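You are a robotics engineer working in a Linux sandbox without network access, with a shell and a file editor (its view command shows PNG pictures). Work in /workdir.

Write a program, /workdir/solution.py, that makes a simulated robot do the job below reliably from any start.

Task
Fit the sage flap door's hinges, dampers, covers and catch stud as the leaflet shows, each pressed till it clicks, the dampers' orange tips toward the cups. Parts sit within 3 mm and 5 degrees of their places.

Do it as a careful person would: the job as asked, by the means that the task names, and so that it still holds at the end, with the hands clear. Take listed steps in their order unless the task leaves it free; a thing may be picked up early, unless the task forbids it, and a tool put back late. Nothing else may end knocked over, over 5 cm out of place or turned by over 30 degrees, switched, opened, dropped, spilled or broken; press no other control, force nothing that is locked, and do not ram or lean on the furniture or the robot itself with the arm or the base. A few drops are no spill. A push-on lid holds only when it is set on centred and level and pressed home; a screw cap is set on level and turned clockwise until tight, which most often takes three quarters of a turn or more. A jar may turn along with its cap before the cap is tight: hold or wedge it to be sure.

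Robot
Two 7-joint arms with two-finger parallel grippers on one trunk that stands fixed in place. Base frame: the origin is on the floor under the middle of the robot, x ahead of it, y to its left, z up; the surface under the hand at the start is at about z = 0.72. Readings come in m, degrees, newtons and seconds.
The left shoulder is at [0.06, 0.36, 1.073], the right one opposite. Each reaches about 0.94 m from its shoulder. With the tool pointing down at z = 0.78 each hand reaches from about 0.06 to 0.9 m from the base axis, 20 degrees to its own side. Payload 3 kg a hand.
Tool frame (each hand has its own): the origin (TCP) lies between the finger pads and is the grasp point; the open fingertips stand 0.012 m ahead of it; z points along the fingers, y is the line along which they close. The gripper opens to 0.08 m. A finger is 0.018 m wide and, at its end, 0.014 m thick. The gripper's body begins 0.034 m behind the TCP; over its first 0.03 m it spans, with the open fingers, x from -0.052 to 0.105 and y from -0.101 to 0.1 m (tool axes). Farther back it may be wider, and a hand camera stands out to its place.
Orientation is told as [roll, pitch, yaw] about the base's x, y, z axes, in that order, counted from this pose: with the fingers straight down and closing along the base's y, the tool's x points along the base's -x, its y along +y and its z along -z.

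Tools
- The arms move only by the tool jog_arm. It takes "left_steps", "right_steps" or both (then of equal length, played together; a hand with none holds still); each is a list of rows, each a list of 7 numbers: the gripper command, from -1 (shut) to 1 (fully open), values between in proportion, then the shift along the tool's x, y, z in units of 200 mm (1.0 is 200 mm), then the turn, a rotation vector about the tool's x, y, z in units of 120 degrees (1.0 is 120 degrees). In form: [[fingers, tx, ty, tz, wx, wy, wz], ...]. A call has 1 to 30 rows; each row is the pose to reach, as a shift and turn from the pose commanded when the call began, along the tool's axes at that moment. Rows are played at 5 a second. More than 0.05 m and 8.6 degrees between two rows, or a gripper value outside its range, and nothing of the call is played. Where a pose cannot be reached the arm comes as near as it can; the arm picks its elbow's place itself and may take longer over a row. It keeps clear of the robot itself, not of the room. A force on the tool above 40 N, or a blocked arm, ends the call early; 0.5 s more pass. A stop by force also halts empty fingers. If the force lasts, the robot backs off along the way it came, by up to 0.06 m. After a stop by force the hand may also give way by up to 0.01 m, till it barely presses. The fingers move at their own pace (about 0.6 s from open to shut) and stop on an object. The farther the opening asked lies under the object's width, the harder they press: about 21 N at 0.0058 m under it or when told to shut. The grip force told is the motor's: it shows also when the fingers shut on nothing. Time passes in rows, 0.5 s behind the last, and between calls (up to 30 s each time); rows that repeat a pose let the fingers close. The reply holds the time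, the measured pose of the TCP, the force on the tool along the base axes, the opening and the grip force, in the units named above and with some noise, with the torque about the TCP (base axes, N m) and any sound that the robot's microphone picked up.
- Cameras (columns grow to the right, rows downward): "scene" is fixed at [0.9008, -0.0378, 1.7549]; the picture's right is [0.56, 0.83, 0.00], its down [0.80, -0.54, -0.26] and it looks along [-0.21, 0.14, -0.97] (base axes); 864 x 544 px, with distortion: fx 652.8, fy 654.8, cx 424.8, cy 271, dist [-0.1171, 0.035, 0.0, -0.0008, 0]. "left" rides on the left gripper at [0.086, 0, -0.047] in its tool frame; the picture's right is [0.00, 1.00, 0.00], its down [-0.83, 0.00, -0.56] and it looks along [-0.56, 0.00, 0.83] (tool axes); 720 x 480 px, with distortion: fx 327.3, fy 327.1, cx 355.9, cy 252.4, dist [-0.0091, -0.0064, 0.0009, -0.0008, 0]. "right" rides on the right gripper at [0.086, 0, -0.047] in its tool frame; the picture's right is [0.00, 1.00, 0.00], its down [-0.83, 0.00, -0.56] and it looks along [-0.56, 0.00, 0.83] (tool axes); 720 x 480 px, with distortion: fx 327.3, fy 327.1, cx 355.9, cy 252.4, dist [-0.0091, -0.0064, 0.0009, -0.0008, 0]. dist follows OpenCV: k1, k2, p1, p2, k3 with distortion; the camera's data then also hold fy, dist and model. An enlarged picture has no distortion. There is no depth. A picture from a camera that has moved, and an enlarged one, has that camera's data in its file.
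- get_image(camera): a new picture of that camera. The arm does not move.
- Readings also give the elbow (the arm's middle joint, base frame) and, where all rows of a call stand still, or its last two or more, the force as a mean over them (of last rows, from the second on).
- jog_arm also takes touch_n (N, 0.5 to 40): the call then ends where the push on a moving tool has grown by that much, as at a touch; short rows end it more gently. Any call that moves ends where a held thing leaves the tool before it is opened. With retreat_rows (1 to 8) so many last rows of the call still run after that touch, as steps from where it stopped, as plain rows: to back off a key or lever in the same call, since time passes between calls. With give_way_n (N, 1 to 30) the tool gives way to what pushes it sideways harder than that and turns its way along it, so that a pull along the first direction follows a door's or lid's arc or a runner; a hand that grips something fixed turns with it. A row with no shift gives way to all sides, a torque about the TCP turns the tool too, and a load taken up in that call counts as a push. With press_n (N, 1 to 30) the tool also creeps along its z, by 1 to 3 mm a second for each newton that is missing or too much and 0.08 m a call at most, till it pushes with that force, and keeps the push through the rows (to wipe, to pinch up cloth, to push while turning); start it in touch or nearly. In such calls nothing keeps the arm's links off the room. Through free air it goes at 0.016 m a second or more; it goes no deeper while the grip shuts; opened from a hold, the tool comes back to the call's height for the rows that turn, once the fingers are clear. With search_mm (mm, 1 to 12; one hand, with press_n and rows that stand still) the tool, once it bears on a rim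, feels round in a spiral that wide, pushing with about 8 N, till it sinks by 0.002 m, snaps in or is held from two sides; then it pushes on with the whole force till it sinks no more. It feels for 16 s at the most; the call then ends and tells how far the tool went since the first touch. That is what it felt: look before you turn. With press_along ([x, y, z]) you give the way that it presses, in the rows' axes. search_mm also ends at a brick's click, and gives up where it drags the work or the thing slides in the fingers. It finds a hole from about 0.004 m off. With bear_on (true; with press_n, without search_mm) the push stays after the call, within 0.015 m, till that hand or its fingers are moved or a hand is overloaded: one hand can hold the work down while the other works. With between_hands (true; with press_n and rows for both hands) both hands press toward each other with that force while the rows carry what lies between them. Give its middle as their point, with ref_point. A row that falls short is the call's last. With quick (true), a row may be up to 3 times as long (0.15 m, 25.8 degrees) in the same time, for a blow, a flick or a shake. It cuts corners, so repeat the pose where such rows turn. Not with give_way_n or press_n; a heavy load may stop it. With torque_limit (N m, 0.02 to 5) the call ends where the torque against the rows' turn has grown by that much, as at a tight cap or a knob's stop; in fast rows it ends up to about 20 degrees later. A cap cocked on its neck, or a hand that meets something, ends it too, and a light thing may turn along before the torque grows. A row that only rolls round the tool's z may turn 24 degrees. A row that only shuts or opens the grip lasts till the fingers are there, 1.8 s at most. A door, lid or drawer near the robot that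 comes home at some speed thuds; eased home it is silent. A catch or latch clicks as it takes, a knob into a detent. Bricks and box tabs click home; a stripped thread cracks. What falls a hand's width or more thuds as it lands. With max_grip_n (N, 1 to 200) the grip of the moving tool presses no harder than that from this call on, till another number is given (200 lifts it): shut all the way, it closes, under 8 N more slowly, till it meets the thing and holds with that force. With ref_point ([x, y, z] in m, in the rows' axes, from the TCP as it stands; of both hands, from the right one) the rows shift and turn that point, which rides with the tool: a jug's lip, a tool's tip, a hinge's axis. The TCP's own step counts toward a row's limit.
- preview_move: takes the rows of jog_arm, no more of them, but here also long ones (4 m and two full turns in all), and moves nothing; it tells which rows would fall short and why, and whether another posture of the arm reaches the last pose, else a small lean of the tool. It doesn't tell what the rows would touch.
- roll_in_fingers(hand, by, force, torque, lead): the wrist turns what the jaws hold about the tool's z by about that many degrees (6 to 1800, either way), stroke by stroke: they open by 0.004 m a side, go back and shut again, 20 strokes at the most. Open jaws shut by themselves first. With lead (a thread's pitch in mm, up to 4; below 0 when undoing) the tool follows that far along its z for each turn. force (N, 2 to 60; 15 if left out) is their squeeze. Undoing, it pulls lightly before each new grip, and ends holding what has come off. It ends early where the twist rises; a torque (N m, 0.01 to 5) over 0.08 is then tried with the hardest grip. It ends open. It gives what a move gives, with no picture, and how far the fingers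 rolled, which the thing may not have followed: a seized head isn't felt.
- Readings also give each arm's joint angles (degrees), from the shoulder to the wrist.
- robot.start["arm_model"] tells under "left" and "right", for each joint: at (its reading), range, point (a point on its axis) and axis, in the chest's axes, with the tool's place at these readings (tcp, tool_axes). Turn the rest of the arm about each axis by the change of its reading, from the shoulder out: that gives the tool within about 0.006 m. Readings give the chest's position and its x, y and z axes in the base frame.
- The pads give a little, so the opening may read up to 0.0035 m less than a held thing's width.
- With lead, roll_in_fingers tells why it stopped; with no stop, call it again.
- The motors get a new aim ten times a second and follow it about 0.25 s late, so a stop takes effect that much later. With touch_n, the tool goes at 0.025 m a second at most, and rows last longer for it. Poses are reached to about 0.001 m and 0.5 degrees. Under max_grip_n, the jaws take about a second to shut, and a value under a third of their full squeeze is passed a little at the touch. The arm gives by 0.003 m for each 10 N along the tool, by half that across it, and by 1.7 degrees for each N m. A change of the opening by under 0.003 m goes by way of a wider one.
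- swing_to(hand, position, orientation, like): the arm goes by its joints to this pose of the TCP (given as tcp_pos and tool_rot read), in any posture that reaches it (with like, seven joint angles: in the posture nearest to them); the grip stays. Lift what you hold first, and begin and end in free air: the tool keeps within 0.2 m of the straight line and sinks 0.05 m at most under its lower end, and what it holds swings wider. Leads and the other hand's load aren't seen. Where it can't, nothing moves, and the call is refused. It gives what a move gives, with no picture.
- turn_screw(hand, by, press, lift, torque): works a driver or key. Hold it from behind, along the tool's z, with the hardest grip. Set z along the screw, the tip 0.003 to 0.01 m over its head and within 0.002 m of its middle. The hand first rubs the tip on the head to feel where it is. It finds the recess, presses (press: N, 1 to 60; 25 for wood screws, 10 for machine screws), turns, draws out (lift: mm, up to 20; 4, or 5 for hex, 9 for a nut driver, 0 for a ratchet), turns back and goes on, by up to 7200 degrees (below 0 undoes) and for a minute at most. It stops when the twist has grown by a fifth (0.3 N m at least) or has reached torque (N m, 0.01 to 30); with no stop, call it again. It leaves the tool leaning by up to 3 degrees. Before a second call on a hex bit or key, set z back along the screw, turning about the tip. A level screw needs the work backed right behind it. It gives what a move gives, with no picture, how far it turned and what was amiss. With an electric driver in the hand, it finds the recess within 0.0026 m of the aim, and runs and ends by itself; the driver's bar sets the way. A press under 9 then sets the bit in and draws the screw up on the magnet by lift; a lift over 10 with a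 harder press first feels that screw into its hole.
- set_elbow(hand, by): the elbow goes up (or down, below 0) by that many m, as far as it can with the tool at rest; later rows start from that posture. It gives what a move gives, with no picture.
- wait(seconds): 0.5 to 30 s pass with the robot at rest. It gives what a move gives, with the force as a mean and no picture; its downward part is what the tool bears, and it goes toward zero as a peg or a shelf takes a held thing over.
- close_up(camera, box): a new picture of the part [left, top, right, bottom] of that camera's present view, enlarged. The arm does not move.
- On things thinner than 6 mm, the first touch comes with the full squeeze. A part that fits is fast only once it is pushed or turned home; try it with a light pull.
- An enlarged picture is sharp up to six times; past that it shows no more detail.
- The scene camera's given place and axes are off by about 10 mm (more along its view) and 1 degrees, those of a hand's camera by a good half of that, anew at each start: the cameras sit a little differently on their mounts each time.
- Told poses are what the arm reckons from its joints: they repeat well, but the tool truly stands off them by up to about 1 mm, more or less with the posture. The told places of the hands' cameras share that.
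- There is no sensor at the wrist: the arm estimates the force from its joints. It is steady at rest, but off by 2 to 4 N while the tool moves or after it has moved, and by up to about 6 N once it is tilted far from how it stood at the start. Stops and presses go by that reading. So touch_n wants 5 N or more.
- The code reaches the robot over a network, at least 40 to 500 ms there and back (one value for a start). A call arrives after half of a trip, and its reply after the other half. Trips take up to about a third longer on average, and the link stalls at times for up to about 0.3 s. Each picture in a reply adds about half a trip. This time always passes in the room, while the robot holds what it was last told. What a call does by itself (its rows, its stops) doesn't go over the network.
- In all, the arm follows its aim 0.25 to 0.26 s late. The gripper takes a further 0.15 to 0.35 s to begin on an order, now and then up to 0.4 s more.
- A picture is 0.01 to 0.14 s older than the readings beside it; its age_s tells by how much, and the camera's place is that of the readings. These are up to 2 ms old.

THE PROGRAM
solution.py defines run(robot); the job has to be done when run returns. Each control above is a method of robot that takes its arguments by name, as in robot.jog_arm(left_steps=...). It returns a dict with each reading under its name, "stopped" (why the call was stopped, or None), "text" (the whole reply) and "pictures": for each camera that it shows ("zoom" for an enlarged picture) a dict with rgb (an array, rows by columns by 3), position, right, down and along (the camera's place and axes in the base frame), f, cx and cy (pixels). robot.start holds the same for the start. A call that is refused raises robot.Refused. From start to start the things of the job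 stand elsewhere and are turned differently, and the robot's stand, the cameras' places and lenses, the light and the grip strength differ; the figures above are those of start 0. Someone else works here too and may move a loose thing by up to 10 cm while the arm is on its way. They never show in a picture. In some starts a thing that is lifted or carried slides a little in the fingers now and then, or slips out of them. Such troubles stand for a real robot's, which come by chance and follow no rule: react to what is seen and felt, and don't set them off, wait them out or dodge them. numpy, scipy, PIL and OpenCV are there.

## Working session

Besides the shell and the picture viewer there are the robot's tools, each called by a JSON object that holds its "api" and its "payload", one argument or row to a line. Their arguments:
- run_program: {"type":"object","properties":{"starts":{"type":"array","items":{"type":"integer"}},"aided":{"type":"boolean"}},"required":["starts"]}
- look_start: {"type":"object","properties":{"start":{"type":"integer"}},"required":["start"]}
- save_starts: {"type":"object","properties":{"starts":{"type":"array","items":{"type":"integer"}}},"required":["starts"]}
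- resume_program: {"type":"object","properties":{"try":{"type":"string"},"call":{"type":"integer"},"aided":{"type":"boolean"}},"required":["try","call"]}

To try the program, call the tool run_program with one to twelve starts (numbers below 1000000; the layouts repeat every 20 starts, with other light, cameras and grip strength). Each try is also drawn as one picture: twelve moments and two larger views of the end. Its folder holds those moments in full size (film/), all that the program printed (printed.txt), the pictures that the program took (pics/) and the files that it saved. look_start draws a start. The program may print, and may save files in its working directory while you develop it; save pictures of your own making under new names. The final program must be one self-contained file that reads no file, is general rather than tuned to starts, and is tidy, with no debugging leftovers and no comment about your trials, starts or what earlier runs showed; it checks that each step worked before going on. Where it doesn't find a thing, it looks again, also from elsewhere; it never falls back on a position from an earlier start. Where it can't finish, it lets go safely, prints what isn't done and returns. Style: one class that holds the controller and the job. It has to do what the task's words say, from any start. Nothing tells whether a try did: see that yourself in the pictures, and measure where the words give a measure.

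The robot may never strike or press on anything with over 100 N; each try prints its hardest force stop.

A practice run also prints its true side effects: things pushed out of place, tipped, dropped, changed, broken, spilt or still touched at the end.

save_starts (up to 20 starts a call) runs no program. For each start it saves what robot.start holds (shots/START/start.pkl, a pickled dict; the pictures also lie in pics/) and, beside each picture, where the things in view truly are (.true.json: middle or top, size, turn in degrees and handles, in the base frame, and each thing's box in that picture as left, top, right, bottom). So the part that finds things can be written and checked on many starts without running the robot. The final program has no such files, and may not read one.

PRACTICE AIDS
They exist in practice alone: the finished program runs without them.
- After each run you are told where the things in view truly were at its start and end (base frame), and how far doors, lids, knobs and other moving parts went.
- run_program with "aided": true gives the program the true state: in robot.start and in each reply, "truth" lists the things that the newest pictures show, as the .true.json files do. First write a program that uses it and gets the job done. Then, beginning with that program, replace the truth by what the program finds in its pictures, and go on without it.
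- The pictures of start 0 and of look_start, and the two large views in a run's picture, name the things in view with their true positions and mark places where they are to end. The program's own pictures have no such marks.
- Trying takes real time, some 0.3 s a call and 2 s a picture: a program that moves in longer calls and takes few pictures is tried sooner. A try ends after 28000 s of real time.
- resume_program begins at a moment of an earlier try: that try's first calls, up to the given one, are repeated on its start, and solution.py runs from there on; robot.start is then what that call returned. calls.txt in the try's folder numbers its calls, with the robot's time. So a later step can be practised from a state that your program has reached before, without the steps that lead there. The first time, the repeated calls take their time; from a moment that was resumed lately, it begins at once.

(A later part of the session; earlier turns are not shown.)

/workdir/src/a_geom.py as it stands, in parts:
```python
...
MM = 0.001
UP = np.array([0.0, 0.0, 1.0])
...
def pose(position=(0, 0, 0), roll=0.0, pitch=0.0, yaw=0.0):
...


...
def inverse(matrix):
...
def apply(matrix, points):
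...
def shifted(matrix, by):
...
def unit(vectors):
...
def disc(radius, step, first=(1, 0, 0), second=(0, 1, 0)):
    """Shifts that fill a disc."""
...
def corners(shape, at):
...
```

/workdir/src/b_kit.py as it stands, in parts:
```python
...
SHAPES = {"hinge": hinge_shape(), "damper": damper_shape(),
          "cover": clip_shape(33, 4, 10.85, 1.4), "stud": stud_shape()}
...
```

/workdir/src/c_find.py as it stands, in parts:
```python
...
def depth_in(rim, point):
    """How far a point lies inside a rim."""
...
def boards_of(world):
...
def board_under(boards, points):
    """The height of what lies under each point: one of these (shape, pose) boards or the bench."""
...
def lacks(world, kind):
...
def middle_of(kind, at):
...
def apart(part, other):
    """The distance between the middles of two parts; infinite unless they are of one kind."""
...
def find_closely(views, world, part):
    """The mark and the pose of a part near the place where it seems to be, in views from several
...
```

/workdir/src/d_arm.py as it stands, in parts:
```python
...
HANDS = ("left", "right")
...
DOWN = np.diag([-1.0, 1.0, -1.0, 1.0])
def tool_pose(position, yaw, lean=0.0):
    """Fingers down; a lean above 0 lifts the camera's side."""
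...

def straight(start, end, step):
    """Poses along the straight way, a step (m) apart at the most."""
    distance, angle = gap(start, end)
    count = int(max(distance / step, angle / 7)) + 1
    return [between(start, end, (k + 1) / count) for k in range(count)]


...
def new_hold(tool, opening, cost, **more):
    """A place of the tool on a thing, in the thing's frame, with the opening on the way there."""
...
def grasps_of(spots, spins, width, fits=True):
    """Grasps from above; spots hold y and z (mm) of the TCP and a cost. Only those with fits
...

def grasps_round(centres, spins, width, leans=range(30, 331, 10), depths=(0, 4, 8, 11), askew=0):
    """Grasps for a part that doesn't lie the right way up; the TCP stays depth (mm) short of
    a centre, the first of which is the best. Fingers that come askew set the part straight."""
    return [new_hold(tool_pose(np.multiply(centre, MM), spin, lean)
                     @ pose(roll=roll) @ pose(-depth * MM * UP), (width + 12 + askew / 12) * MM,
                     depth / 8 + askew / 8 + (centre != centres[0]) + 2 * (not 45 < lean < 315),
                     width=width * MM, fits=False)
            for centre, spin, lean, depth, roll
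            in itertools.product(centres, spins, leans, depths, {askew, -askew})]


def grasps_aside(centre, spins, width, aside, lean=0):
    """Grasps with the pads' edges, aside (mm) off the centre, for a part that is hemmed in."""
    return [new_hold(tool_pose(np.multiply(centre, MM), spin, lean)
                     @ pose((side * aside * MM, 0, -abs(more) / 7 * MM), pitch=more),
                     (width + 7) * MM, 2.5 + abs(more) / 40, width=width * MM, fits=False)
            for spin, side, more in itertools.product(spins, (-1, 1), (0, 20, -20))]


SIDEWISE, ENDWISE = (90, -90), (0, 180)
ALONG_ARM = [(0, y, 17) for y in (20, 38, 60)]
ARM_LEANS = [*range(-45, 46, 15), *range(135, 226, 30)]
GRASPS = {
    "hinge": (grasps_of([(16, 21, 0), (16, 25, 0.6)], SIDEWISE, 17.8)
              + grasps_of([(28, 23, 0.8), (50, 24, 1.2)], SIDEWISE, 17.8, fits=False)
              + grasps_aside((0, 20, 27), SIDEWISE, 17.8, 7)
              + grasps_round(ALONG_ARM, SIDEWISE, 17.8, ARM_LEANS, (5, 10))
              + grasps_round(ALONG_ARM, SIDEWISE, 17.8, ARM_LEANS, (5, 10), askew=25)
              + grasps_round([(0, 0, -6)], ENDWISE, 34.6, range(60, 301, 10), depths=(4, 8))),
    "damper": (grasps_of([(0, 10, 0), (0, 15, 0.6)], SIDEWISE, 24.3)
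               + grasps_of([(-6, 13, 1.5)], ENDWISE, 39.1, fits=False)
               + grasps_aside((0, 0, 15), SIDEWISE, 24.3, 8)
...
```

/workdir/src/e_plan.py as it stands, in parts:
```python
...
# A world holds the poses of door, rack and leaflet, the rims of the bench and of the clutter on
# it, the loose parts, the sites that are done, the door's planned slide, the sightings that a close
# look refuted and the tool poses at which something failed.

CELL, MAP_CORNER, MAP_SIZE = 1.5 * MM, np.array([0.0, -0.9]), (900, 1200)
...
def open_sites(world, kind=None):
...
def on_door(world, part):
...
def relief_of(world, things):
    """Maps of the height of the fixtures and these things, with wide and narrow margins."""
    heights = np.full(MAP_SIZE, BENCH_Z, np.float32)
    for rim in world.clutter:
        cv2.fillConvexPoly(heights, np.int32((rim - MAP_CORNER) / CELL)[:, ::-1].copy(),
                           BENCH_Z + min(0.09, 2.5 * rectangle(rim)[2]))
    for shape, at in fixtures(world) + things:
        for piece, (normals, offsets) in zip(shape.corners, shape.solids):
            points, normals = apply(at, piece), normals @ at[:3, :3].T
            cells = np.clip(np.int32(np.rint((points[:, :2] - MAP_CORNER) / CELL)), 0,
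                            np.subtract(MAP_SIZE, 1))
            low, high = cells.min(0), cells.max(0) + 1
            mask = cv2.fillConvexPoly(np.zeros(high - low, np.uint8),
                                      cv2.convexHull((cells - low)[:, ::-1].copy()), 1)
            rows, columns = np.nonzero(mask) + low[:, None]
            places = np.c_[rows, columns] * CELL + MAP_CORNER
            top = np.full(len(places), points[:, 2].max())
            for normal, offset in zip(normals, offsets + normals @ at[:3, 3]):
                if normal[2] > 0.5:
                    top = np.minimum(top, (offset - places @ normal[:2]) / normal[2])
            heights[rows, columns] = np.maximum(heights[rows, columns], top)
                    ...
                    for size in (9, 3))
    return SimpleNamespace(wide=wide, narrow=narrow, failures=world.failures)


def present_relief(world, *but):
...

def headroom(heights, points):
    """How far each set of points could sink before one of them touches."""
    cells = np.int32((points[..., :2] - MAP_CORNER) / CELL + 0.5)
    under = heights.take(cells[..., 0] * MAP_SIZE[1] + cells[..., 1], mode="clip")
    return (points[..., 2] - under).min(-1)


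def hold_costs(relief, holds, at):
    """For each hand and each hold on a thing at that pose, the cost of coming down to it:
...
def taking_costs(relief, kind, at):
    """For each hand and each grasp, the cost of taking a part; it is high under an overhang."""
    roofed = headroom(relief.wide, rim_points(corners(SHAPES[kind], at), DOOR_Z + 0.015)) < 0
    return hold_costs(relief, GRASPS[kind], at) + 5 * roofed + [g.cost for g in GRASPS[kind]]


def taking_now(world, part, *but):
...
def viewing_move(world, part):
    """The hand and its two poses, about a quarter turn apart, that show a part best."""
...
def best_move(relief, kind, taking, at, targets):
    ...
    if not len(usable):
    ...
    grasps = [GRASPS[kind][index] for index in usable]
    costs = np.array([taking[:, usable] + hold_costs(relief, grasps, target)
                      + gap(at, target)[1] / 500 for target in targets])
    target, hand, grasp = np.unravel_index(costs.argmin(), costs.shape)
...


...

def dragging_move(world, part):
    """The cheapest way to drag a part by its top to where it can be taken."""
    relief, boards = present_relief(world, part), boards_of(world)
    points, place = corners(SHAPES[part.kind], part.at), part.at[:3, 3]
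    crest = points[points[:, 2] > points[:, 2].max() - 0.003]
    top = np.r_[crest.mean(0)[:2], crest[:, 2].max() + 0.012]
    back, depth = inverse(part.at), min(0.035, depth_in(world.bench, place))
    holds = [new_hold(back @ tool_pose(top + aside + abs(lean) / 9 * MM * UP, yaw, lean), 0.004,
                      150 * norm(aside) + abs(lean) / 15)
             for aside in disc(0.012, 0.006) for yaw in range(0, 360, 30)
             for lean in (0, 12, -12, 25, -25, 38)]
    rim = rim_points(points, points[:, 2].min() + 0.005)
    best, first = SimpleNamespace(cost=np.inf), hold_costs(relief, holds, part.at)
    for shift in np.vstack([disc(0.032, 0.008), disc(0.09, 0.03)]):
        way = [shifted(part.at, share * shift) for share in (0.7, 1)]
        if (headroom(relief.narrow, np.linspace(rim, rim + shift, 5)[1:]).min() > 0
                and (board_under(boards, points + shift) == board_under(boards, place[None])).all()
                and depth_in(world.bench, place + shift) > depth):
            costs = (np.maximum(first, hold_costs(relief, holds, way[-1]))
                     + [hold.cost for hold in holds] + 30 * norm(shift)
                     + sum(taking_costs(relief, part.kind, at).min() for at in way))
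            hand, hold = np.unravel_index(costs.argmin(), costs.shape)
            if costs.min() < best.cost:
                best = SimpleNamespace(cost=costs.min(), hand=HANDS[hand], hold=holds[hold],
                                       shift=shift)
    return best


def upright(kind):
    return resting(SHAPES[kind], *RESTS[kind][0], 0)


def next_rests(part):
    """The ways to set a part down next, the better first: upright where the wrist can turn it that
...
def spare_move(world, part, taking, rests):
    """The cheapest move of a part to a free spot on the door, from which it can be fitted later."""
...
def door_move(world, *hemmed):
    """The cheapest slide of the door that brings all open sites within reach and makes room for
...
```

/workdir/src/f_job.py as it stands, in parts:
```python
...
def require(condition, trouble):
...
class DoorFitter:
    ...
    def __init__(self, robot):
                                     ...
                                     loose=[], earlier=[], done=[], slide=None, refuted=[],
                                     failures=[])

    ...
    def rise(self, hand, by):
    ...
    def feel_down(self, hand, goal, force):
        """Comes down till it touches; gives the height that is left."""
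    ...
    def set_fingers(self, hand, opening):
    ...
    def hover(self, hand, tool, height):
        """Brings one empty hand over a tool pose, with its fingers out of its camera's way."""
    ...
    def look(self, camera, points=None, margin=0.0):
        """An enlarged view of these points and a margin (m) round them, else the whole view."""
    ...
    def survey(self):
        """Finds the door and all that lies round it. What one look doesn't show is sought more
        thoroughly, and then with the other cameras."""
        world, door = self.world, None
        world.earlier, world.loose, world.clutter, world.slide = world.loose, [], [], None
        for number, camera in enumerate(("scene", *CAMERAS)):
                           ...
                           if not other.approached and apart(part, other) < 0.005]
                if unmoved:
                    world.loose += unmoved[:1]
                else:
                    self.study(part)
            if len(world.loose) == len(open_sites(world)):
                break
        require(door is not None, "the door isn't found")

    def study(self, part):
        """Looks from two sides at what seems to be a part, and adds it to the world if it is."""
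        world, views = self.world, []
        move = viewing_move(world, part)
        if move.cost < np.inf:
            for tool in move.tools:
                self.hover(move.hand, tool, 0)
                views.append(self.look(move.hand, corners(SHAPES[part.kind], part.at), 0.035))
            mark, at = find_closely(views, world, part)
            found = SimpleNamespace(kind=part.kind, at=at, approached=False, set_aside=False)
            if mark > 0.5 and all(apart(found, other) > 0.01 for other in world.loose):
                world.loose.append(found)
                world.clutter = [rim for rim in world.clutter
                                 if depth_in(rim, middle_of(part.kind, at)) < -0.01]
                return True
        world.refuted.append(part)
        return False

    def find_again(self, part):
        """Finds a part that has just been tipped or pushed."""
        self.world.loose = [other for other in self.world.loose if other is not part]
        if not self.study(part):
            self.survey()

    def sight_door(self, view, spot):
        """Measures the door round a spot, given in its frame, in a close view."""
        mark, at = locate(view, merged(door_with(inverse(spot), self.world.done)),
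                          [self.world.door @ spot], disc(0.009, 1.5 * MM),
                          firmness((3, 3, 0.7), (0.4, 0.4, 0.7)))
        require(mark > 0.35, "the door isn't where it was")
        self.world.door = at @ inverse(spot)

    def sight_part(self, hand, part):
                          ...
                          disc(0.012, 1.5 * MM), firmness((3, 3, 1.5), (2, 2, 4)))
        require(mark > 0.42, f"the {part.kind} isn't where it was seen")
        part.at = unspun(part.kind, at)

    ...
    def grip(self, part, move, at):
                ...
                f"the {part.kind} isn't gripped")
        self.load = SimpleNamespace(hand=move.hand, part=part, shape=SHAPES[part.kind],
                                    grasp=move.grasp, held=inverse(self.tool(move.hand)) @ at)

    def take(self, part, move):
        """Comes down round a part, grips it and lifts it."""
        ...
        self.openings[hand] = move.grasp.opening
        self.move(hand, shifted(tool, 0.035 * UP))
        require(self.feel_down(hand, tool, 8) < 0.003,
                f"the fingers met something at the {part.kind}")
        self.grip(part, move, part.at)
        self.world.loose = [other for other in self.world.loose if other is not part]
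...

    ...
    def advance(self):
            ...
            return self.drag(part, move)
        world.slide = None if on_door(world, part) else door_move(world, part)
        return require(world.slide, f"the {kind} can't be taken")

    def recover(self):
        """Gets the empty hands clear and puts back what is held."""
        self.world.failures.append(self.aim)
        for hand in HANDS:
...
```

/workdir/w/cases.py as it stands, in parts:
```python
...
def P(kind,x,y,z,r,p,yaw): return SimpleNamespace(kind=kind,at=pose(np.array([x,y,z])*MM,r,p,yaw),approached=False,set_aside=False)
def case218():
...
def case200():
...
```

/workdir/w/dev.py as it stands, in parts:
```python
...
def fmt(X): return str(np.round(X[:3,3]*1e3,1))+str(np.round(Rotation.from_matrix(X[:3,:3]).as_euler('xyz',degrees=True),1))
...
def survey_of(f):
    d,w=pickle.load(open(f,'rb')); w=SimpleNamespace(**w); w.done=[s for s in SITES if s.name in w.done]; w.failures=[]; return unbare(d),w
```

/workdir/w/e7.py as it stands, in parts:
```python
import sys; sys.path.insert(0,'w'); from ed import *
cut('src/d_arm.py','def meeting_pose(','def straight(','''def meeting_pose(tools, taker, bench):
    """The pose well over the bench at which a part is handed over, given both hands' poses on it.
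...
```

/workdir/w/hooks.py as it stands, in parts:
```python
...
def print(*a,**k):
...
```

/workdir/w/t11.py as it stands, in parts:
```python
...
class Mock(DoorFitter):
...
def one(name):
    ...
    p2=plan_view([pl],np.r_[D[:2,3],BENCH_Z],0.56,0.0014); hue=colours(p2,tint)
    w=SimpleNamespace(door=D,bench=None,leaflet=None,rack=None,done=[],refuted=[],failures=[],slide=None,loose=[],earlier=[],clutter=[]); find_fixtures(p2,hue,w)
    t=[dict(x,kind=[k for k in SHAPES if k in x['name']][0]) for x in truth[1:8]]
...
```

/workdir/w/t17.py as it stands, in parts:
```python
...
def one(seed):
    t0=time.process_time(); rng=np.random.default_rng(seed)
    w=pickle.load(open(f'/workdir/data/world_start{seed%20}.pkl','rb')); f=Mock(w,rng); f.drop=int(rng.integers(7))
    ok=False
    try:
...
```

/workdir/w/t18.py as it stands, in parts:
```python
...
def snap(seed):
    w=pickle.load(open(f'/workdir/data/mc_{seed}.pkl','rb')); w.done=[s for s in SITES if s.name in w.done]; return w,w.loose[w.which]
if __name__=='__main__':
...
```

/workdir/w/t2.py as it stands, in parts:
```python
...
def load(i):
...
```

View /workdir/w/a.png

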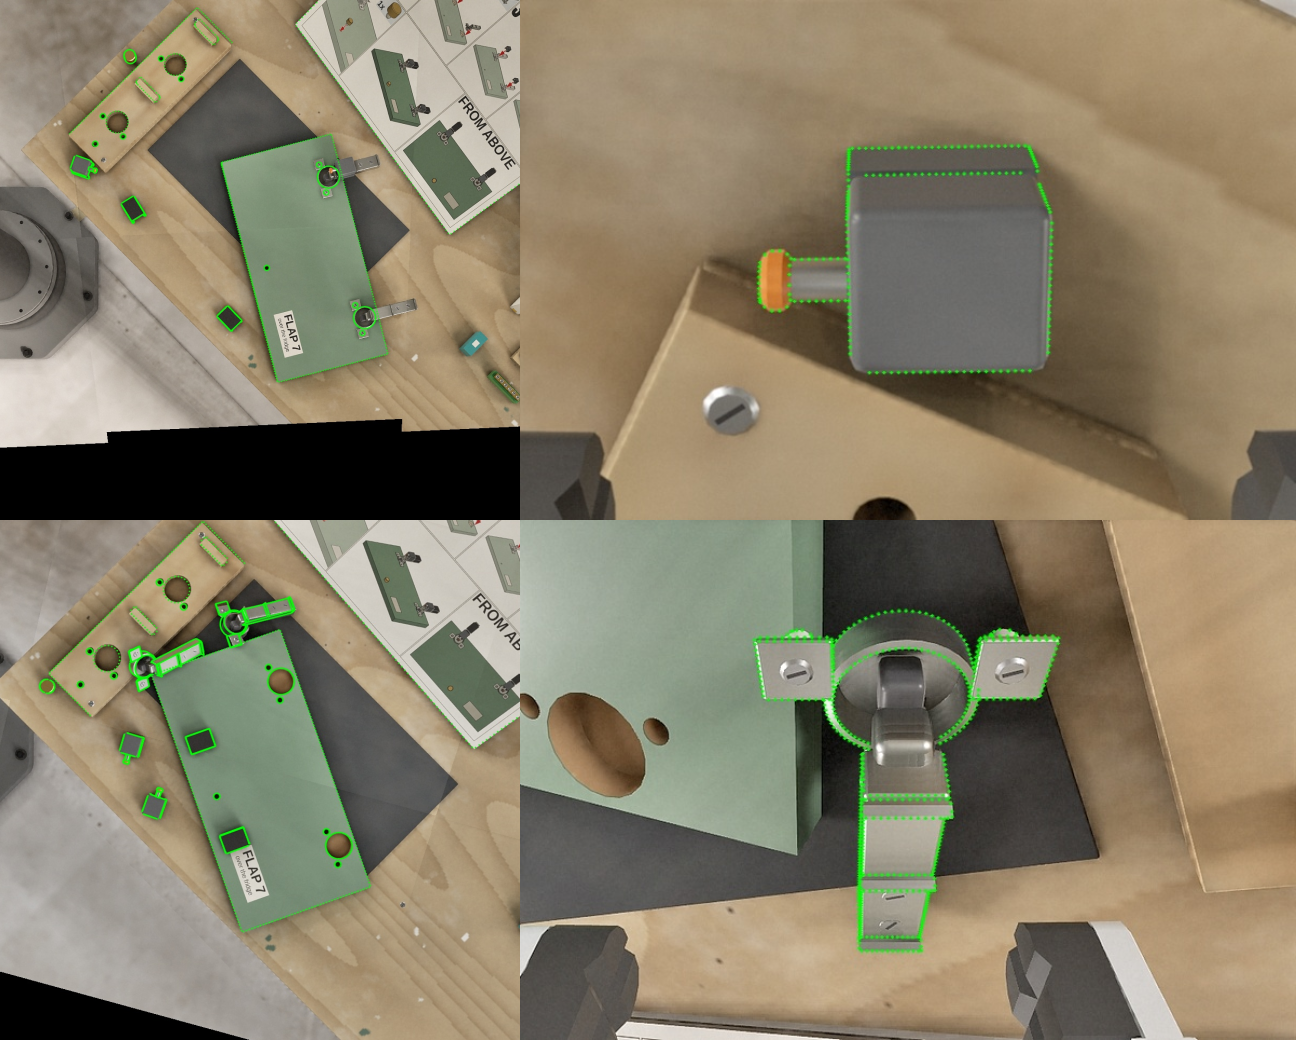

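```bash
cd /workdir; grep -n "seen cover\|study\|Setback\|slide_door\|parts o\|fit o.*cover" runs/039_start220/log.txt | awk -F'[: ]+' '$2>1550 && $2<2050' | cut -c1-120 | head -60; grep -n "seen damper\|parts o\|fit o.*damper" runs/039_start234/log.txt | tail -4 | cut -c1-120
```

```text
604:1558.6 ## Setback: the cover slipped out of the fingers.
613:1574.9    seen cover[722.6 1.2 731.8 | -0.1 -1.5 -74.5] 0.44
614:1574.9 study cover[722.6 1.2 731.8 | -0.1 -1.5 -74.5]
615:1599.0    fit o206_cover 0.66 [722.8 0.8 734.0 | -5.7 -2.9 -77.9]
616:1599.0    study -> True
617:1599.0    parts o207_survey 6s door [615.9 -107.3 740.8 | 0.0 0.0 -78.9] clutter 5 loose 2
623:1630.8    fit o208_cover 0.56 [721.5 0.9 733.2 | -4.4 -4.3 -77.3]
624:1630.8    fit o209_cover 0.58 [721.3 1.5 732.9 | -3.5 -4.8 -76.7]
627:1641.3    fit o210_cover 0.60 [721.3 0.6 732.7 | -3.6 -5.4 -76.7]
628:1641.3    fit o211_cover 0.61 [721.3 0.5 732.8 | -3.6 -5.5 -76.7]
631:1654.4 study cover[736.3 -44.4 732.7 | -3.6 -5.4 -76.7]
632:1665.8    fit o213_cover 0.37 [731.7 -27.0 734.0 | -20.2 79.5 89.8]
633:1665.8    fit o215_cover 0.39 [731.5 -27.0 733.2 | 36.2 -80.4 -105.5]
634:1665.8    study -> False
641:1693.1    parts o217_survey 3s door [615.9 -107.3 740.8 | 0.0 0.0 -78.9] clutter 5 loose 1
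642:1693.1    seen cover[729.9 -25.7 733.2 | -59.2 89.0 -130.4] 0.47
643:1693.1 study cover[729.9 -25.7 733.2 | -59.2 89.0 -130.4]
644:1728.8    fit o219_cover 0.48 [731.3 -26.8 730.5 | -136.6 89.7 152.3]
645:1728.8    fit o221_cover 0.48 [731.3 -26.8 730.5 | -136.6 89.7 152.3]
646:1728.8    study -> False
647:1728.8    seen cover[501.7 59.3 737.5 | 89.5 -0.3 42.7] 0.15
648:1728.8 study cover[501.7 59.3 737.5 | 89.5 -0.3 42.7]
651:1773.7    fit o223_cover 0.55 [509.1 59.7 722.7 | 0.4 -18.4 -44.8]
652:1773.7    fit o225_cover 0.36 [511.8 68.8 732.6 | -5.0 -72.5 140.3]
653:1773.7    study -> False
654:1773.7    seen cover[700.4 1.2 731.9 | 0.0 5.3 -169.0] 0.13
655:1773.7 study cover[700.4 1.2 731.9 | 0.0 5.3 -169.0]
656:1805.8    fit o227_cover 0.46 [705.6 14.2 731.4 | 1.8 -0.2 -78.2]
657:1805.8    fit o229_cover 0.46 [705.6 14.2 731.4 | 1.8 -0.2 -78.2]
658:1805.8    study -> False
659:1805.8    seen cover[706.6 -26.6 725.0 | 180.0 0.6 -168.9] 0.11
660:1805.8 study cover[706.6 -26.6 725.0 | 180.0 0.6 -168.9]
663:1853.0    fit o231_cover 0.30 [700.1 -16.2 729.9 | 141.6 88.8 152.2]
664:1853.0    fit o233_cover 0.31 [689.1 -17.5 730.5 | 54.8 -87.0 -44.4]
665:1853.0    study -> False
666:1853.0    parts o234_survey 82s door [615.9 -107.3 740.8 | 0.0 0.0 -78.9] clutter 5 loose 1
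669:1891.0    seen cover[731.6 -27.6 733.1 | -8.6 89.0 -79.3] 0.33
670:1891.0 study cover[731.6 -27.6 733.1 | -8.6 89.0 -79.3]
673:1929.2    fit o236_cover 0.54 [729.7 -25.7 734.1 | -133.2 89.8 156.3]
674:1929.2    fit o238_cover 0.55 [729.6 -25.7 734.3 | -71.7 89.2 -143.1]
675:1929.2    study -> True
676:1929.2    parts o239_survey 26s door [615.9 -107.3 740.8 | 0.0 0.0 -78.9] clutter 5 loose 2
679:1961.2    fit o240_cover 0.55 [729.7 -25.5 734.4 | -91.6 88.1 -163.0]
680:1961.2    fit o241_cover 0.55 [729.6 -25.5 734.4 | -91.9 87.9 -163.6]
683:1972.0 study cover[737.7 -37.5 734.4 | -91.6 88.1 -163.0]
684:1983.2    fit o243_cover 0.41 [737.5 -43.4 724.9 | -179.7 -7.8 -72.5]
685:1983.2    fit o245_cover 0.41 [737.5 -43.4 724.9 | -179.7 -7.8 -72.5]
686:1983.2    study -> False
693:2011.2    parts o247_survey 3s door [615.9 -107.3 740.8 | 0.0 0.0 -78.9] clutter 5 loose 1
694:2011.2    seen cover[737.0 -47.8 737.5 | 90.5 1.3 16.4] 0.23
695:2011.2 study cover[737.0 -47.8 737.5 | 90.5 1.3 16.4]
696:2044.8    fit o249_cover 0.48 [737.2 -41.8 725.0 | 178.5 -0.3 -72.6]
697:2044.8    fit o251_cover 0.48 [737.2 -41.8 725.0 | 178.5 -0.3 -72.6]
698:2044.8    study -> False
699:2044.8    seen cover[500.0 58.7 737.6 | 90.0 -0.3 -168.6] 0.10
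700:2044.8 study cover[500.0 58.7 737.6 | 90.0 -0.3 -168.6]
288: 521.4    seen damper[750.6 56.0 729.6 | 0.7 -0.0 -42.7] 0.53
290: 521.4    parts o089_survey 3s door [616.6 39.5 740.8 | 0.0 0.0 -43.9] clutter 11 loose 4
297: 521.4    seen damper[748.8 56.5 737.3 | 4.2 -0.9 -41.9] 0.52
299: 521.4    parts o091_survey 4s door [616.6 39.5 740.8 | 0.0 0.0 -43.9] clutter 11 loose 4
```

```bash
cd /workdir; python3 - <<'E'
import cv2,numpy as np,glob
def L(f,h=380):
    im=cv2.imread(glob.glob(f)[0]); return cv2.resize(im,(int(im.shape[1]*h/im.shape[0]),h),interpolation=cv2.INTER_AREA)
r='runs/039_start220/o%d_*.jpg'
r1=np.hstack([L(r%n) for n in (206,221,248)]); r2=np.hstack([L(r%n) for n in (249,)]+[L('runs/039_start234/o%03d_*.jpg'%n) for n in (86,87)])
W=max(r1.shape[1],r2.shape[1]); P=lambda r:np.pad(r,((0,0),(0,W-r.shape[1]),(0,0)))
cv2.imwrite('w/a.png',np.vstack([P(r1),P(r2)]))
E
grep -n "fit o08[4-7]" runs/039_start234/log.txt
```

```text
267: 521.4    fit o084_site 0.64 [616.4 39.5 741.6 | -0.2 0.1 -43.9]
276: 521.4    fit o086_site 0.64 [616.4 39.5 741.7 | -0.2 0.1 -43.9]
```

View /workdir/w/a.png

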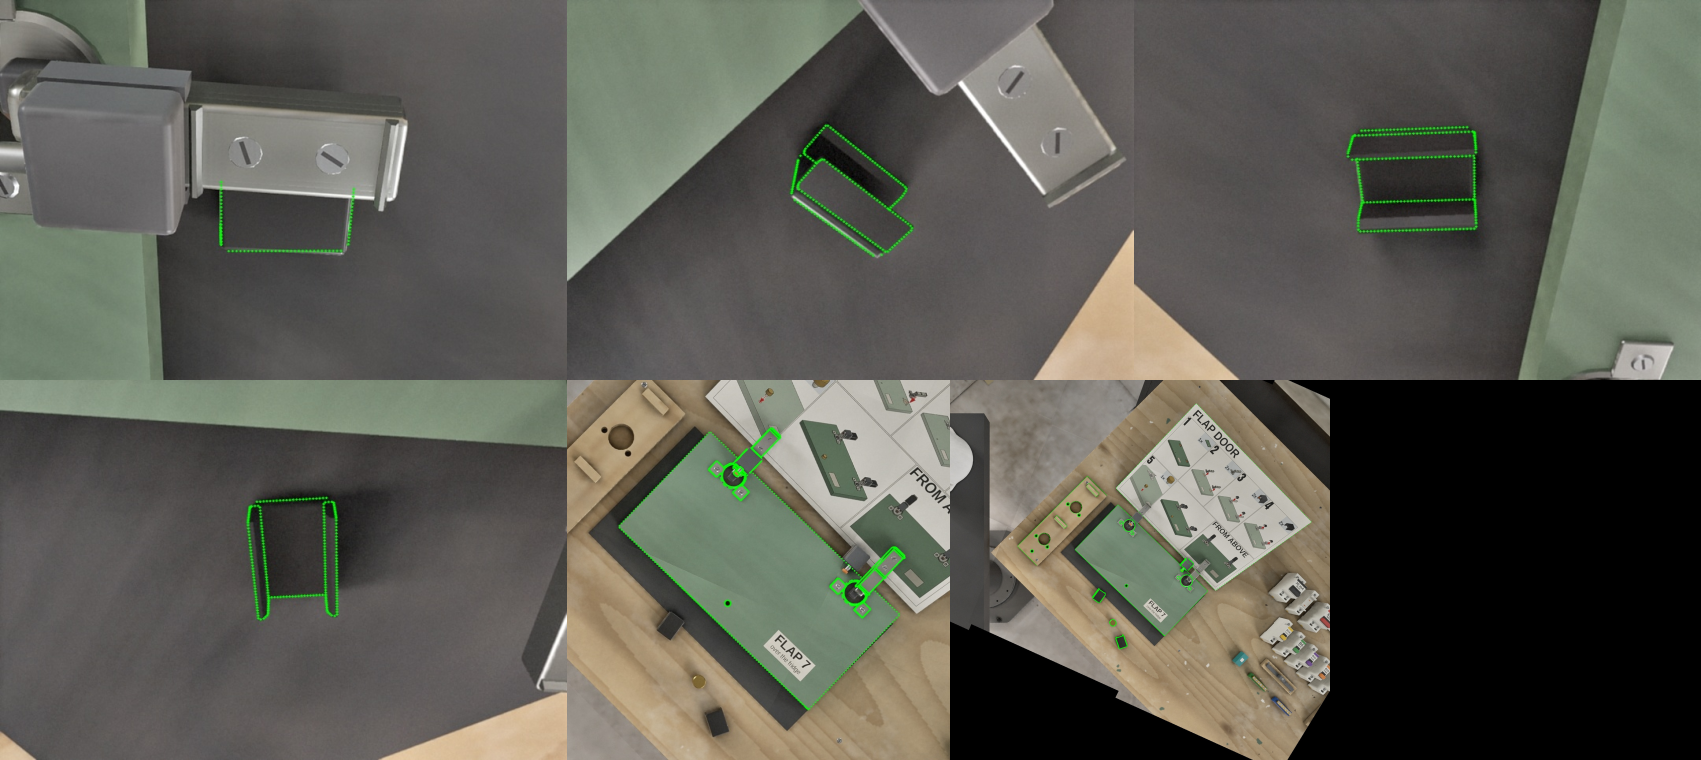

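```bash
cd /workdir; grep -n -B7 -A3 "above 40\|over 40\|40 N\|41 N" runs/039_start236/log.txt | cut -c1-220 | head -24; echo; grep -n -A22 "slide_door" runs/039_start228/log.txt | grep "play\|slide_door\|fit o" | cut -c1-200 | sed -n 12,30p
```

```text
246- 515.5    seen stud[604.4 -224.5 730.1 | 0.0 0.3 0.0] 0.56
247- 515.5    seen cover[778.9 -294.8 731.6 | -0.4 1.6 -64.2] 0.55
248- 515.5    parts o081_survey 7s door [677.0 -58.3 740.8 | 0.0 0.0 -65.6] clutter 6 loose 4
249- 515.5 drag damper[818.4 -87.1 731.2 | -0.3 -1.1 -65.1] .
250- 525.5 sight_part right damper[818.4 -87.1 731.2 | -0.3 -1.1 -65.1]
251- 525.5    fit o082_damper 0.68 [817.7 -86.4 731.5 | -0.7 -0.4 -65.5]
252- 525.5    fit o083_damper 0.68 [817.7 -86.4 731.5 | -0.7 -0.3 -65.3]
253: 532.0      play right 22 {'press_n': 4} left [  8.2 -30.3  -4. ] 0.3deg z 758.3 F [-0.2, -0.7, -1.8] w 0.0048 stops so far: 1, the hardest at 40 N stopped in row 8 (right hand): the force on the tool passed its limi
254: 533.4      play right 4 {} left [-0.3 -0.3  0.3] 0.1deg z 788.6 F [-0.1, -1.5, 0.2] w 0.0048 stops so far: 1, the hardest at 40 N
255- 533.4 find_again damper[813.7 -70.4 731.5 | -0.7 -0.4 -65.5]
256- 533.4 study damper[813.7 -70.4 731.5 | -0.7 -0.4 -65.5]
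257: 536.0      play right 4 {} left [ 0.2 -0.6 -0.7] 0.1deg z 831.4 F [-1.0, -0.4, 0.3] w 0.0598 stops so far: 1, the hardest at 40 N
258: 539.2      play right 13 {} left [0.1 0.3 0.3] 0.1deg z 832.4 F [1.0, -0.5, 0.6] w 0.0598 stops so far: 1, the hardest at 40 N
259: 542.2      play right 12 {} left [-0.8 -0.3 -0.1] 0.2deg z 832.0 F [1.0, 0.8, -1.3] w 0.0598 stops so far: 1, the hardest at 40 N
260: 546.9      play right 14 {} left [0.3 0.2 0. ] 0.3deg z 832.3 F [0.6, -1.0, -0.7] w 0.0598 stops so far: 1, the hardest at 40 N
261- 546.9    fit o085_damper 0.69 [818.3 -85.4 731.1 | -0.0 2.5 -65.4]
262- 546.9    study -> True
263- 546.9 set_aside stud[604.0 -225.5 728.2 | -1.0 -0.9 0.0]
264- 546.9 approach stud[604.0 -225.5 728.2 | -1.0 -0.9 0.0] 
265: 567.3      play right 12 {} left [-0.2  0.4 -0.6] 0.4deg z 831.8 F [-0.6, -1.3, -0.5] w 0.0598 stops so far: 1, the hardest at 40 N
266: 568.5      play right 3 {} left [ 0.1 -0.2 -0.2] 0.2deg z 794.0 F [-1.0, -1.6, -0.8] w 0.0598 stops so far: 1, the hardest at 40 N
267- 568.5 sight_part right stud[604.0 -225.5 728.2 | -1.0 -0.9 0.0]
268- 568.5    fit o086_stud 0.70 [604.0 -225.4 728.2 | -0.7 -0.8 -0.0]
269- 568.5    fit o087_stud 0.70 [604.0 -225.4 728.3 | -0.7 -0.7 -6.0]

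270: 569.0 slide_door
275- 592.9    fit o092_site 0.59 [592.3 336.1 741.0 | -0.1 -0.1 -52.5]
276- 592.9    fit o093_site 0.61 [592.4 336.3 741.4 | -0.1 -0.1 -52.6]
277- 597.5      play left 7 {'touch_n': 8} left [ 0.3  0.6 -0.4] 0.3deg z 745.6 F [0.1, -1.2, -0.6] w 0.048
279- 609.2    fit o094_site 0.70 [670.0 -41.9 741.8 | -0.0 -0.1 -52.4]
280- 609.2    fit o095_site 0.70 [670.0 -41.8 741.8 | -0.0 -0.1 -52.4]
281- 613.5      play right 7 {'touch_n': 8} left [ 0.5 -0.1  0.3] 0.3deg z 741.1 F [-0.8, -0.2, -0.2] w 0.0484
282- 618.3      play left 12 {} left [-0.4  2.8  0.6] 0.6deg z 746.0 F [0.2, 6.5, -0.1] w 0.0375
283- 618.3      play right 12 {} left [ 0.  -0.2 -0. ] 0.3deg z 740.0 F [1.2, 0.2, -2.8] w 0.0384
284- 623.9      play left 6 {} left [ 0.9 -4.  -0.5] 0.7deg z 795.3 F [-2.1, -1.2, -0.7] w 0.0484 J [20.5, 26.7, -10.3, 129.8, 11.5, 24.3, -108.7]
290- 645.7    fit o096_site 0.65 [622.8 90.6 741.5 | 0.0 -0.1 -52.9]
395: 838.9 slide_door
400- 859.6    fit o132_site 0.62 [585.5 279.7 741.5 | -0.1 -0.0 -53.1]
401- 859.6    fit o133_site 0.62 [585.5 279.7 741.6 | -0.2 -0.0 -53.1]
402- 864.5      play left 7 {'touch_n': 8} left [ 0.1 -0.4 -0.4] 0.3deg z 748.3 F [0.3, 0.4, -1.0] w 0.048
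404- 876.2    fit o134_site 0.70 [660.0 -100.0 741.9 | -0.0 0.0 -52.9]
405- 876.2    fit o135_site 0.70 [660.0 -100.1 742.0 | 0.0 0.1 -52.9]
406- 881.2      play right 7 {'touch_n': 8} left [-0.3  0.5 -0.6] 0.3deg z 740.3 F [0.4, -0.1, -0.3] w 0.0484
407- 885.4      play left 9 {} left [1.3 3.1 0.7] 0.4deg z 748.4 F [2.6, 6.6, -0.6] w 0.0391
```

```bash
cd /workdir; grep -n "refuted" src/*.py; sed -n '/^def find_kind/,/^def find_closely/p' src/c_find.py; grep -n "grasp\.tool\|grasp\.\(opening\|width\)" src/f_job.py src/e_plan.py | cut -c1-140
```

```text
src/c_find.py:280:        doubts = sum(apart(part, other) < 0.008 for other in world.refuted)
src/e_plan.py:6:# look refuted and the tool poses at which something failed.
src/f_job.py:29:                                     loose=[], earlier=[], done=[], slide=None, refuted=[],
src/f_job.py:262:        world.refuted.append(part)
def find_kind(view, hue, free, world, kind, rests):
    """All that looks like this kind of part in the free pixels."""
    shape, step, boards = SHAPES[kind], STEPS[kind], boards_of(world)
    colour = np.float32(getattr(hue, PAINT[kind][0]) & free)
    dense = cv2.blur(colour, (round(13 * hue.mm),) * 2) > (0.25 if kind == "stud" else 0.55)
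    stride = max(1, round(step / MM * hue.mm))
    pixels = stride * np.argwhere(dense[::stride, ::stride])[:, ::-1]
    guesses = [world.door @ site.seat @ pose(3 * MM * UP) for site in open_sites(world, kind)]
    guesses += [part.at for part in world.earlier if part.kind == kind]
    if kind == "hinge" and world.rack is not None:
        guesses += [world.rack @ pose(cup * MM) for cup in RACK_CUPS]
    heights = board_under(boards[:1 if kind == "hinge" else 2], ground(view, pixels, DOOR_Z + 0.01))
    for rest in rests:
        lying = resting(shape, *rest, 0)
        body = apply(lying, shape.corners[0].mean(0))
        lying = shifted(lying, body * [-1, -1, 0])
        places = ground(view, pixels, heights[:, None] + body[2])
        places[:, 2] = heights
        cells, cell_of = np.unique(places // [0.09, 0.09, 0.005], axis=0, return_inverse=True)
        ranked = []
        for here in (places[cell_of == cell] for cell in range(len(cells))):
            ranked += scan([crop(view, here, np.ptp(corners(shape, lying)) + 0.01)], shape,
                           [pose(here.mean(0), yaw=yaw) @ lying
                            for yaw in yaws_of(kind, rest, 8 if kind == "hinge" else 12)],
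                           here - here.mean(0), step)
        guesses += leading(ranked, 20 if rest == RESTS[kind][0] else 8, step)
    found = []
    for guess in guesses:
        at = fit([crop(view, corners(shape, guess), 0.012)], shape, guess,
                 firmness((3, 3, 1.5), (3, 3, 6)), (3, 2, 1.4, 1))
        part = SimpleNamespace(kind=kind, at=at)
        doubts = sum(apart(part, other) < 0.008 for other in world.refuted)
        part.mark = likeness(view, hue, kind, at) * 0.7 ** doubts
        if at[2, 3] > board_under(boards, at[None, :3, 3])[0] - 0.003:
            found.append(part)
    return found


def find_closely(views, world, part):
src/f_job.py:60:        if self.load and self.width(self.load.hand) < self.load.grasp.width - 0.005:
src/f_job.py:330:            self.hover(hand, part.at @ move.grasp.tool, 0.05)
src/f_job.py:337:            over = shifted(part.at @ move.grasp.tool, 0.05 * UP)
src/f_job.py:345:        require(-0.0035 < self.width(move.hand) - move.grasp.width < 0.002,
src/f_job.py:352:        hand, tool = move.hand, part.at @ move.grasp.tool
src/f_job.py:353:        self.openings[hand] = move.grasp.opening
src/f_job.py:363:        self.set_fingers(load.hand, load.grasp.opening)
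src/f_job.py:369:                        apply(tool, hand_points(self.load.grasp.width + 0.006)))
src/f_job.py:374:        self.travel(load.hand, shifted(at @ load.grasp.tool, 0.03 * UP))
src/f_job.py:392:        at = meeting_pose(move.hand, self.world.bench) @ inverse(move.grasp.tool)
src/f_job.py:397:        self.openings[move.hand] = move.grasp.opening
src/f_job.py:398:        self.travel(move.hand, at @ move.grasp.tool @ BACK)
src/f_job.py:399:        self.move(move.hand, at @ move.grasp.tool, 0.008)
src/e_plan.py:140:    return grasp.tool[2, 2] > 0.99
src/e_plan.py:154:    return only(costs, kind, lambda grasp: grasp.tool[2, 2] < -0.99
src/e_plan.py:155:                and SIDE[giver] * grasp.tool[:3, 1] @ held.tool[:3, 0] < -0.99)
src/e_plan.py:259:    tools = [doors @ (site.seat @ grasp.tool) for grasp in grasps]
```

```bash
cd /workdir; export OMP_NUM_THREADS=1 OPENBLAS_NUM_THREADS=1; python3 - <<'E'
import sys; sys.path.insert(0,'w'); from ed import *
# grasps
cut('src/d_arm.py','def grasps_round(','def grasps_aside(','''def grasps_round(centres, spins, width, leans=range(30, 331, 10), depths=(0, 4, 8, 11)):
    """Grasps for a part that doesn't lie the right way up; the TCP stays depth (mm) short of
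    a centre, the first of which is the best."""
    return [new_hold(tool_pose(np.multiply(centre, MM), spin, lean) @ pose(-depth * MM * UP),
                     (width + 12) * MM, depth / 8 + (centre != centres[0]) + 2 * (lean % 315 < 46),
                     width=width * MM, fits=False)
            for centre, spin, lean, depth in itertools.product(centres, spins, leans, depths)]


def grasps_askew(grasps):
    """These grasps rolled to either side, for a part that leans; the pads then set it straight."""
    return [new_hold(grasp.tool @ pose(0.007 * UP, roll) @ pose(-0.007 * UP), grasp.opening + 0.002,
                     grasp.cost + 3, width=grasp.width, fits=False, straight=grasp)
            for grasp in grasps for roll in (-25, 25)]


def settled(grasp):
    """The grasp as it is once the fingers have shut."""
    return getattr(grasp, "straight", grasp)


''')
sub('src/d_arm.py','''ALONG_ARM = [(0, y, 17) for y in (20, 38, 60)]
ARM_LEANS = [*range(-45, 46, 15), *range(135, 226, 30)]
''','''ON_ARM = grasps_round([(0, y, 17) for y in (20, 38, 60)], SIDEWISE, 17.8,
                      [0, 15, 30, 45, 135, 165, 195, 225, 315, 330, 345], depths=(5, 10))
''','''              + grasps_aside((0, 20, 27), SIDEWISE, 17.8, 7)
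              + grasps_round(ALONG_ARM, SIDEWISE, 17.8, ARM_LEANS, (5, 10))
              + grasps_round(ALONG_ARM, SIDEWISE, 17.8, ARM_LEANS, (5, 10), askew=25)
''','''              + ON_ARM + grasps_askew(ON_ARM)
''','grasps_of([(-6, 13, 1.5)], ENDWISE, 39.1, fits=False)','grasps_of([(-6, 13, 1.5), (-6, 18, 3)], ENDWISE, 39.1, fits=False)',
'''def straight(start, end, step):''','''def drawn_up(tool, height):
    """The tool's pose about so much higher, on a way along the faces of its pads."""
    return shifted(tool, height * unit(UP - tool[2, 1] * tool[:3, 1]))


def straight(start, end, step):''')
# planning
sub('src/e_plan.py','''# it, the loose parts, the sites that are done, the door's planned slide, the sightings that a close
# look refuted and the tool poses at which something failed.''','''# it, the loose parts, the sites that are done, the door's planned slide, the sightings that a close
# look refuted, the tool poses at which something failed and those at which the fingers bumped.''',
'failures=world.failures)','failures=world.failures, bumps=world.bumps)',
'''    return hold_costs(relief, GRASPS[kind], at) + 5 * roofed + [g.cost for g in GRASPS[kind]]
''','''    costs = hold_costs(relief, GRASPS[kind], at) + 5 * roofed + [g.cost for g in GRASPS[kind]]
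    for bump in relief.bumps:
        tools = at @ np.array([grasp.tool for grasp in GRASPS[kind]])
        costs[:, (norm(tools[:, :2, 3] - bump[:2, 3], axis=1) < 0.008) & (tools[:, 2, 3] < bump[2, 3])
              & (np.abs(tools[:, :3, 1] @ bump[:3, 1]) > 0.96)] = np.inf
    return costs
''','''hold_costs(relief, grasps, target)
                      + gap''','''hold_costs(relief, [*map(settled, grasps)], target)
                      + gap''',
'''def headroom(heights, points):
    """How far each set of points could sink before one of them touches."""
    cells = np.int32((points[..., :2] - MAP_CORNER) / CELL + 0.5)
    under = heights.take(cells[..., 0] * MAP_SIZE[1] + cells[..., 1], mode="clip")
    return (points[..., 2] - under).min(-1)
''','''def altitudes(heights, points):
    cells = np.int32((points[..., :2] - MAP_CORNER) / CELL + 0.5)
    return points[..., 2] - heights.take(cells[..., 0] * MAP_SIZE[1] + cells[..., 1], mode="clip")


def headroom(heights, points):
    """How far each set of points could sink before one of them touches."""
    return altitudes(heights, points).min(-1)
''')
cut('src/e_plan.py','def dragging_move(','def upright(','''def dragging_move(world, part):
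    """The cheapest way to drag a part by its top to where it can be taken."""
    relief, boards = present_relief(world, part), boards_of(world)
    points, place = apply(part.at, SHAPES[part.kind].samples[:, :3]), middle_of(part.kind, part.at)
    crest = points[points[:, 2] > points[:, 2].max() - 0.003]
    top = np.r_[crest.mean(0)[:2], crest[:, 2].max() + 0.012]
    back, depth = inverse(part.at), min(0.035, depth_in(world.bench, place))
    holds = [new_hold(back @ tool_pose(top + aside + abs(lean) / 9 * MM * UP, yaw, lean), 0.004,
                      150 * norm(aside) + abs(lean) / 15)
             for aside in disc(0.012, 0.006) for yaw in range(0, 360, 30)
             for lean in (0, 12, -12, 25, -25, 38)]
    best, first = SimpleNamespace(cost=np.inf), hold_costs(relief, holds, part.at)
    for shift in np.vstack([disc(0.032, 0.008), disc(0.09, 0.03)]):
        way = [shifted(part.at, share * shift) for share in (0.35, 0.7, 1)]
        hemmed = (altitudes(relief.narrow, np.linspace(points, points + shift, 7)) < -0.005).sum(1)
        if (hemmed.max() == hemmed[0] and hemmed[-1] == 0
                and np.ptp(board_under(boards, np.array([place, place + 1.3 * shift]))) == 0
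                and depth_in(world.bench, place + shift) > depth):
            costs = 30 * norm(shift) + sum(taking_costs(relief, part.kind, at).min()
                                           for at in way[1:])
            if costs < best.cost:
                costs += (np.max([first] + [hold_costs(relief, holds, at) for at in way], axis=0)
                          + [hold.cost for hold in holds])
                hand, hold = np.unravel_index(costs.argmin(), costs.shape)
                move = SimpleNamespace(cost=costs.min(), hand=HANDS[hand], hold=holds[hold],
                                       shift=shift)
                best = min(best, move, key=lambda entry: entry.cost)
    return best


''')
# job
sub('src/f_job.py','''                                     failures=[])''','''                                     failures=[], bumps=[])''',
'''        world, door = self.world, None
        world.earlier''','''        world, door, doubted = self.world, None, []
        world.earlier''','''                if unmoved:
                    world.loose += unmoved[:1]
                else:
                    self.study(part)
            if len(world.loose) == len(open_sites(world)):
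                break
        require(door is not None, "the door isn't found")
''','''                found = unmoved[0] if unmoved else self.study(part)
                if not self.admit(found, 0.5):
                    world.refuted.append(part)
                    doubted.append(found)
            if len(world.loose) == len(open_sites(world)):
                break
        require(door is not None, "the door isn't found")
        for part in sorted(doubted, key=lambda part: -part.mark + 0.04 * sum(
                norm((tool - part.at)[:2, 3]) < 0.03 for _, tool in world.failures)):
            self.admit(part, 0.38)
''','''thoroughly, and then with the other cameras."""''','''thoroughly, and then with the other cameras; at last the best of the doubted will do."""''')
cut('src/f_job.py','    def study(self, part):','    def sight_door(','''    def study(self, part):
        """Looks from two sides at what seems to be a part; gives it as it is seen, with a mark."""
        found = SimpleNamespace(kind=part.kind, at=part.at, mark=0, approached=False,
                                set_aside=False)
        move, views = viewing_move(self.world, part), []
        if move.cost < np.inf:
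            for tool in move.tools:
                self.hover(move.hand, tool, 0)
                views.append(self.look(move.hand, corners(SHAPES[part.kind], part.at), 0.035))
            found.mark, found.at = find_closely(views, self.world, part)
        return found

    def admit(self, part, least):
        """Adds a part to the world if its mark is good enough and it isn't there yet."""
        world = self.world
        if (part.mark < least or not lacks(world, part.kind)
                or any(apart(part, other) < 0.01 for other in world.loose)):
            return False
        world.loose.append(part)
        world.clutter = [rim for rim in world.clutter
                         if depth_in(rim, middle_of(part.kind, part.at)) < -0.01]
        return True

    def find_again(self, part):
        """Finds a part that has just been tipped or pushed."""
        self.world.loose = [other for other in self.world.loose if other is not part]
        if not self.admit(self.study(part), 0.5):
            self.survey()

''')
sub('src/f_job.py','''require(mark > 0.42, f"the {part.kind} isn't where it was seen")''','''require(mark > min(0.42, 0.8 * part.mark), f"the {part.kind} isn't where it was seen")''',
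'''        self.load = SimpleNamespace(hand=move.hand, part=part, shape=SHAPES[part.kind],
                                    grasp=move.grasp, held=inverse(self.tool(move.hand)) @ at)
''','''        grasp, self.world.bumps = settled(move.grasp), []
        held = inverse(self.tool(move.hand) @ inverse(move.grasp.tool) @ grasp.tool) @ at
        self.load = SimpleNamespace(hand=move.hand, part=part, shape=SHAPES[part.kind],
                                    grasp=grasp, held=held)
''','''        self.move(hand, shifted(tool, 0.035 * UP))
        require(self.feel_down(hand, tool, 8) < 0.003,
                f"the fingers met something at the {part.kind}")
''','''        self.move(hand, drawn_up(tool, 0.035))
        if self.feel_down(hand, tool, 8) > 0.003:
            self.world.bumps.append(self.tool(hand))
            raise RuntimeError(f"the fingers met something at the {part.kind}")
''','''        self.set_fingers(load.hand, load.grasp.opening)
        self.rise(load.hand, 0.04)
''','''        self.set_fingers(load.hand, load.grasp.opening)
        self.move(load.hand, drawn_up(self.tool(load.hand), 0.04), 0.012)
''','''        world.slide = None if on_door(world, part) else door_move(world, part)
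        return require(world.slide, f"the {kind} can't be taken")
''','''        world.slide = None if on_door(world, part) else door_move(world, part)
        if not world.slide:
            world.bumps = []
            raise RuntimeError(f"the {kind} can't be taken")
        return None
''')
sub('w/t17.py',"f=Mock(w,rng);","w.bumps=[]; f=Mock(w,rng);")
sub('w/t18.py',"w.done=[s for","w.bumps=[]; w.done=[s for")
sub('w/t11.py',"failures=[],","failures=[],bumps=[],")
sub('w/dev.py',"w.failures=[];","w.failures=[]; w.bumps=[];")
E
awk 'length>100{print FILENAME": "FNR}' src/*.py; cd w; python3 - <<'E'
from cases import *
g=grasps_round([(0,0,0)],[0],10,range(0,360,15),[0]); print([(l,x.cost) for l,x in zip(range(0,360,15),g)])
for w in (case218(),case200()):
    p=w.loose[0]; t=taking_now(w,p); m=spare_move(w,p,t,next_rests(p)); print(t.min(),m.cost,m.hand,fmt(m.grasp.tool@DOWN),fmt(m.target))
v,w=survey_of('/workdir/runs/039_start234/o091_survey.pkl'); w.loose=[P('damper',748.8,56.5,737.3,4.2,-0.9,-41.9)]; p=w.loose[0]; t=taking_now(w,p); print(t.min(), fmt(GRASPS['damper'][t.min(0).argmin()].tool@DOWN)); m=dragging_move(w,p); print(m.cost, getattr(m,'shift',0))
E
```

```text
src/e_plan.py: 99
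[(0, 2.0), (15, 2.0), (30, 2.0), (45, 2.0), (60, 0.0), (75, 0.0), (90, 0.0), (105, 0.0), (120, 0.0), (135, 0.0), (150, 0.0), (165, 0.0), (180, 0.0), (195, 0.0), (210, 0.0), (225, 0.0), (240, 0.0), (255, 0.0), (270, 0.0), (285, 0.0), (300, 0.0), (315, 2.0), (330, 2.0), (345, 2.0)]
3.0042141447713573 5.321897109872062 right [-0.  17.5 21.3][  0. -30.  90.] [647.8 -71.3 756.8][-19.    0.  -26.3]
6.50953906667802 8.681235374772042 left [-3.  15.3 25.1][-25. -30.  90.] [605.4  50.  756.8][ -19.    -0.  -112.5]
inf [ 0.  0. 10.][ 0.  0. 90.]
2.3060123376975117 [-0.02  0.03  0.  ]
```

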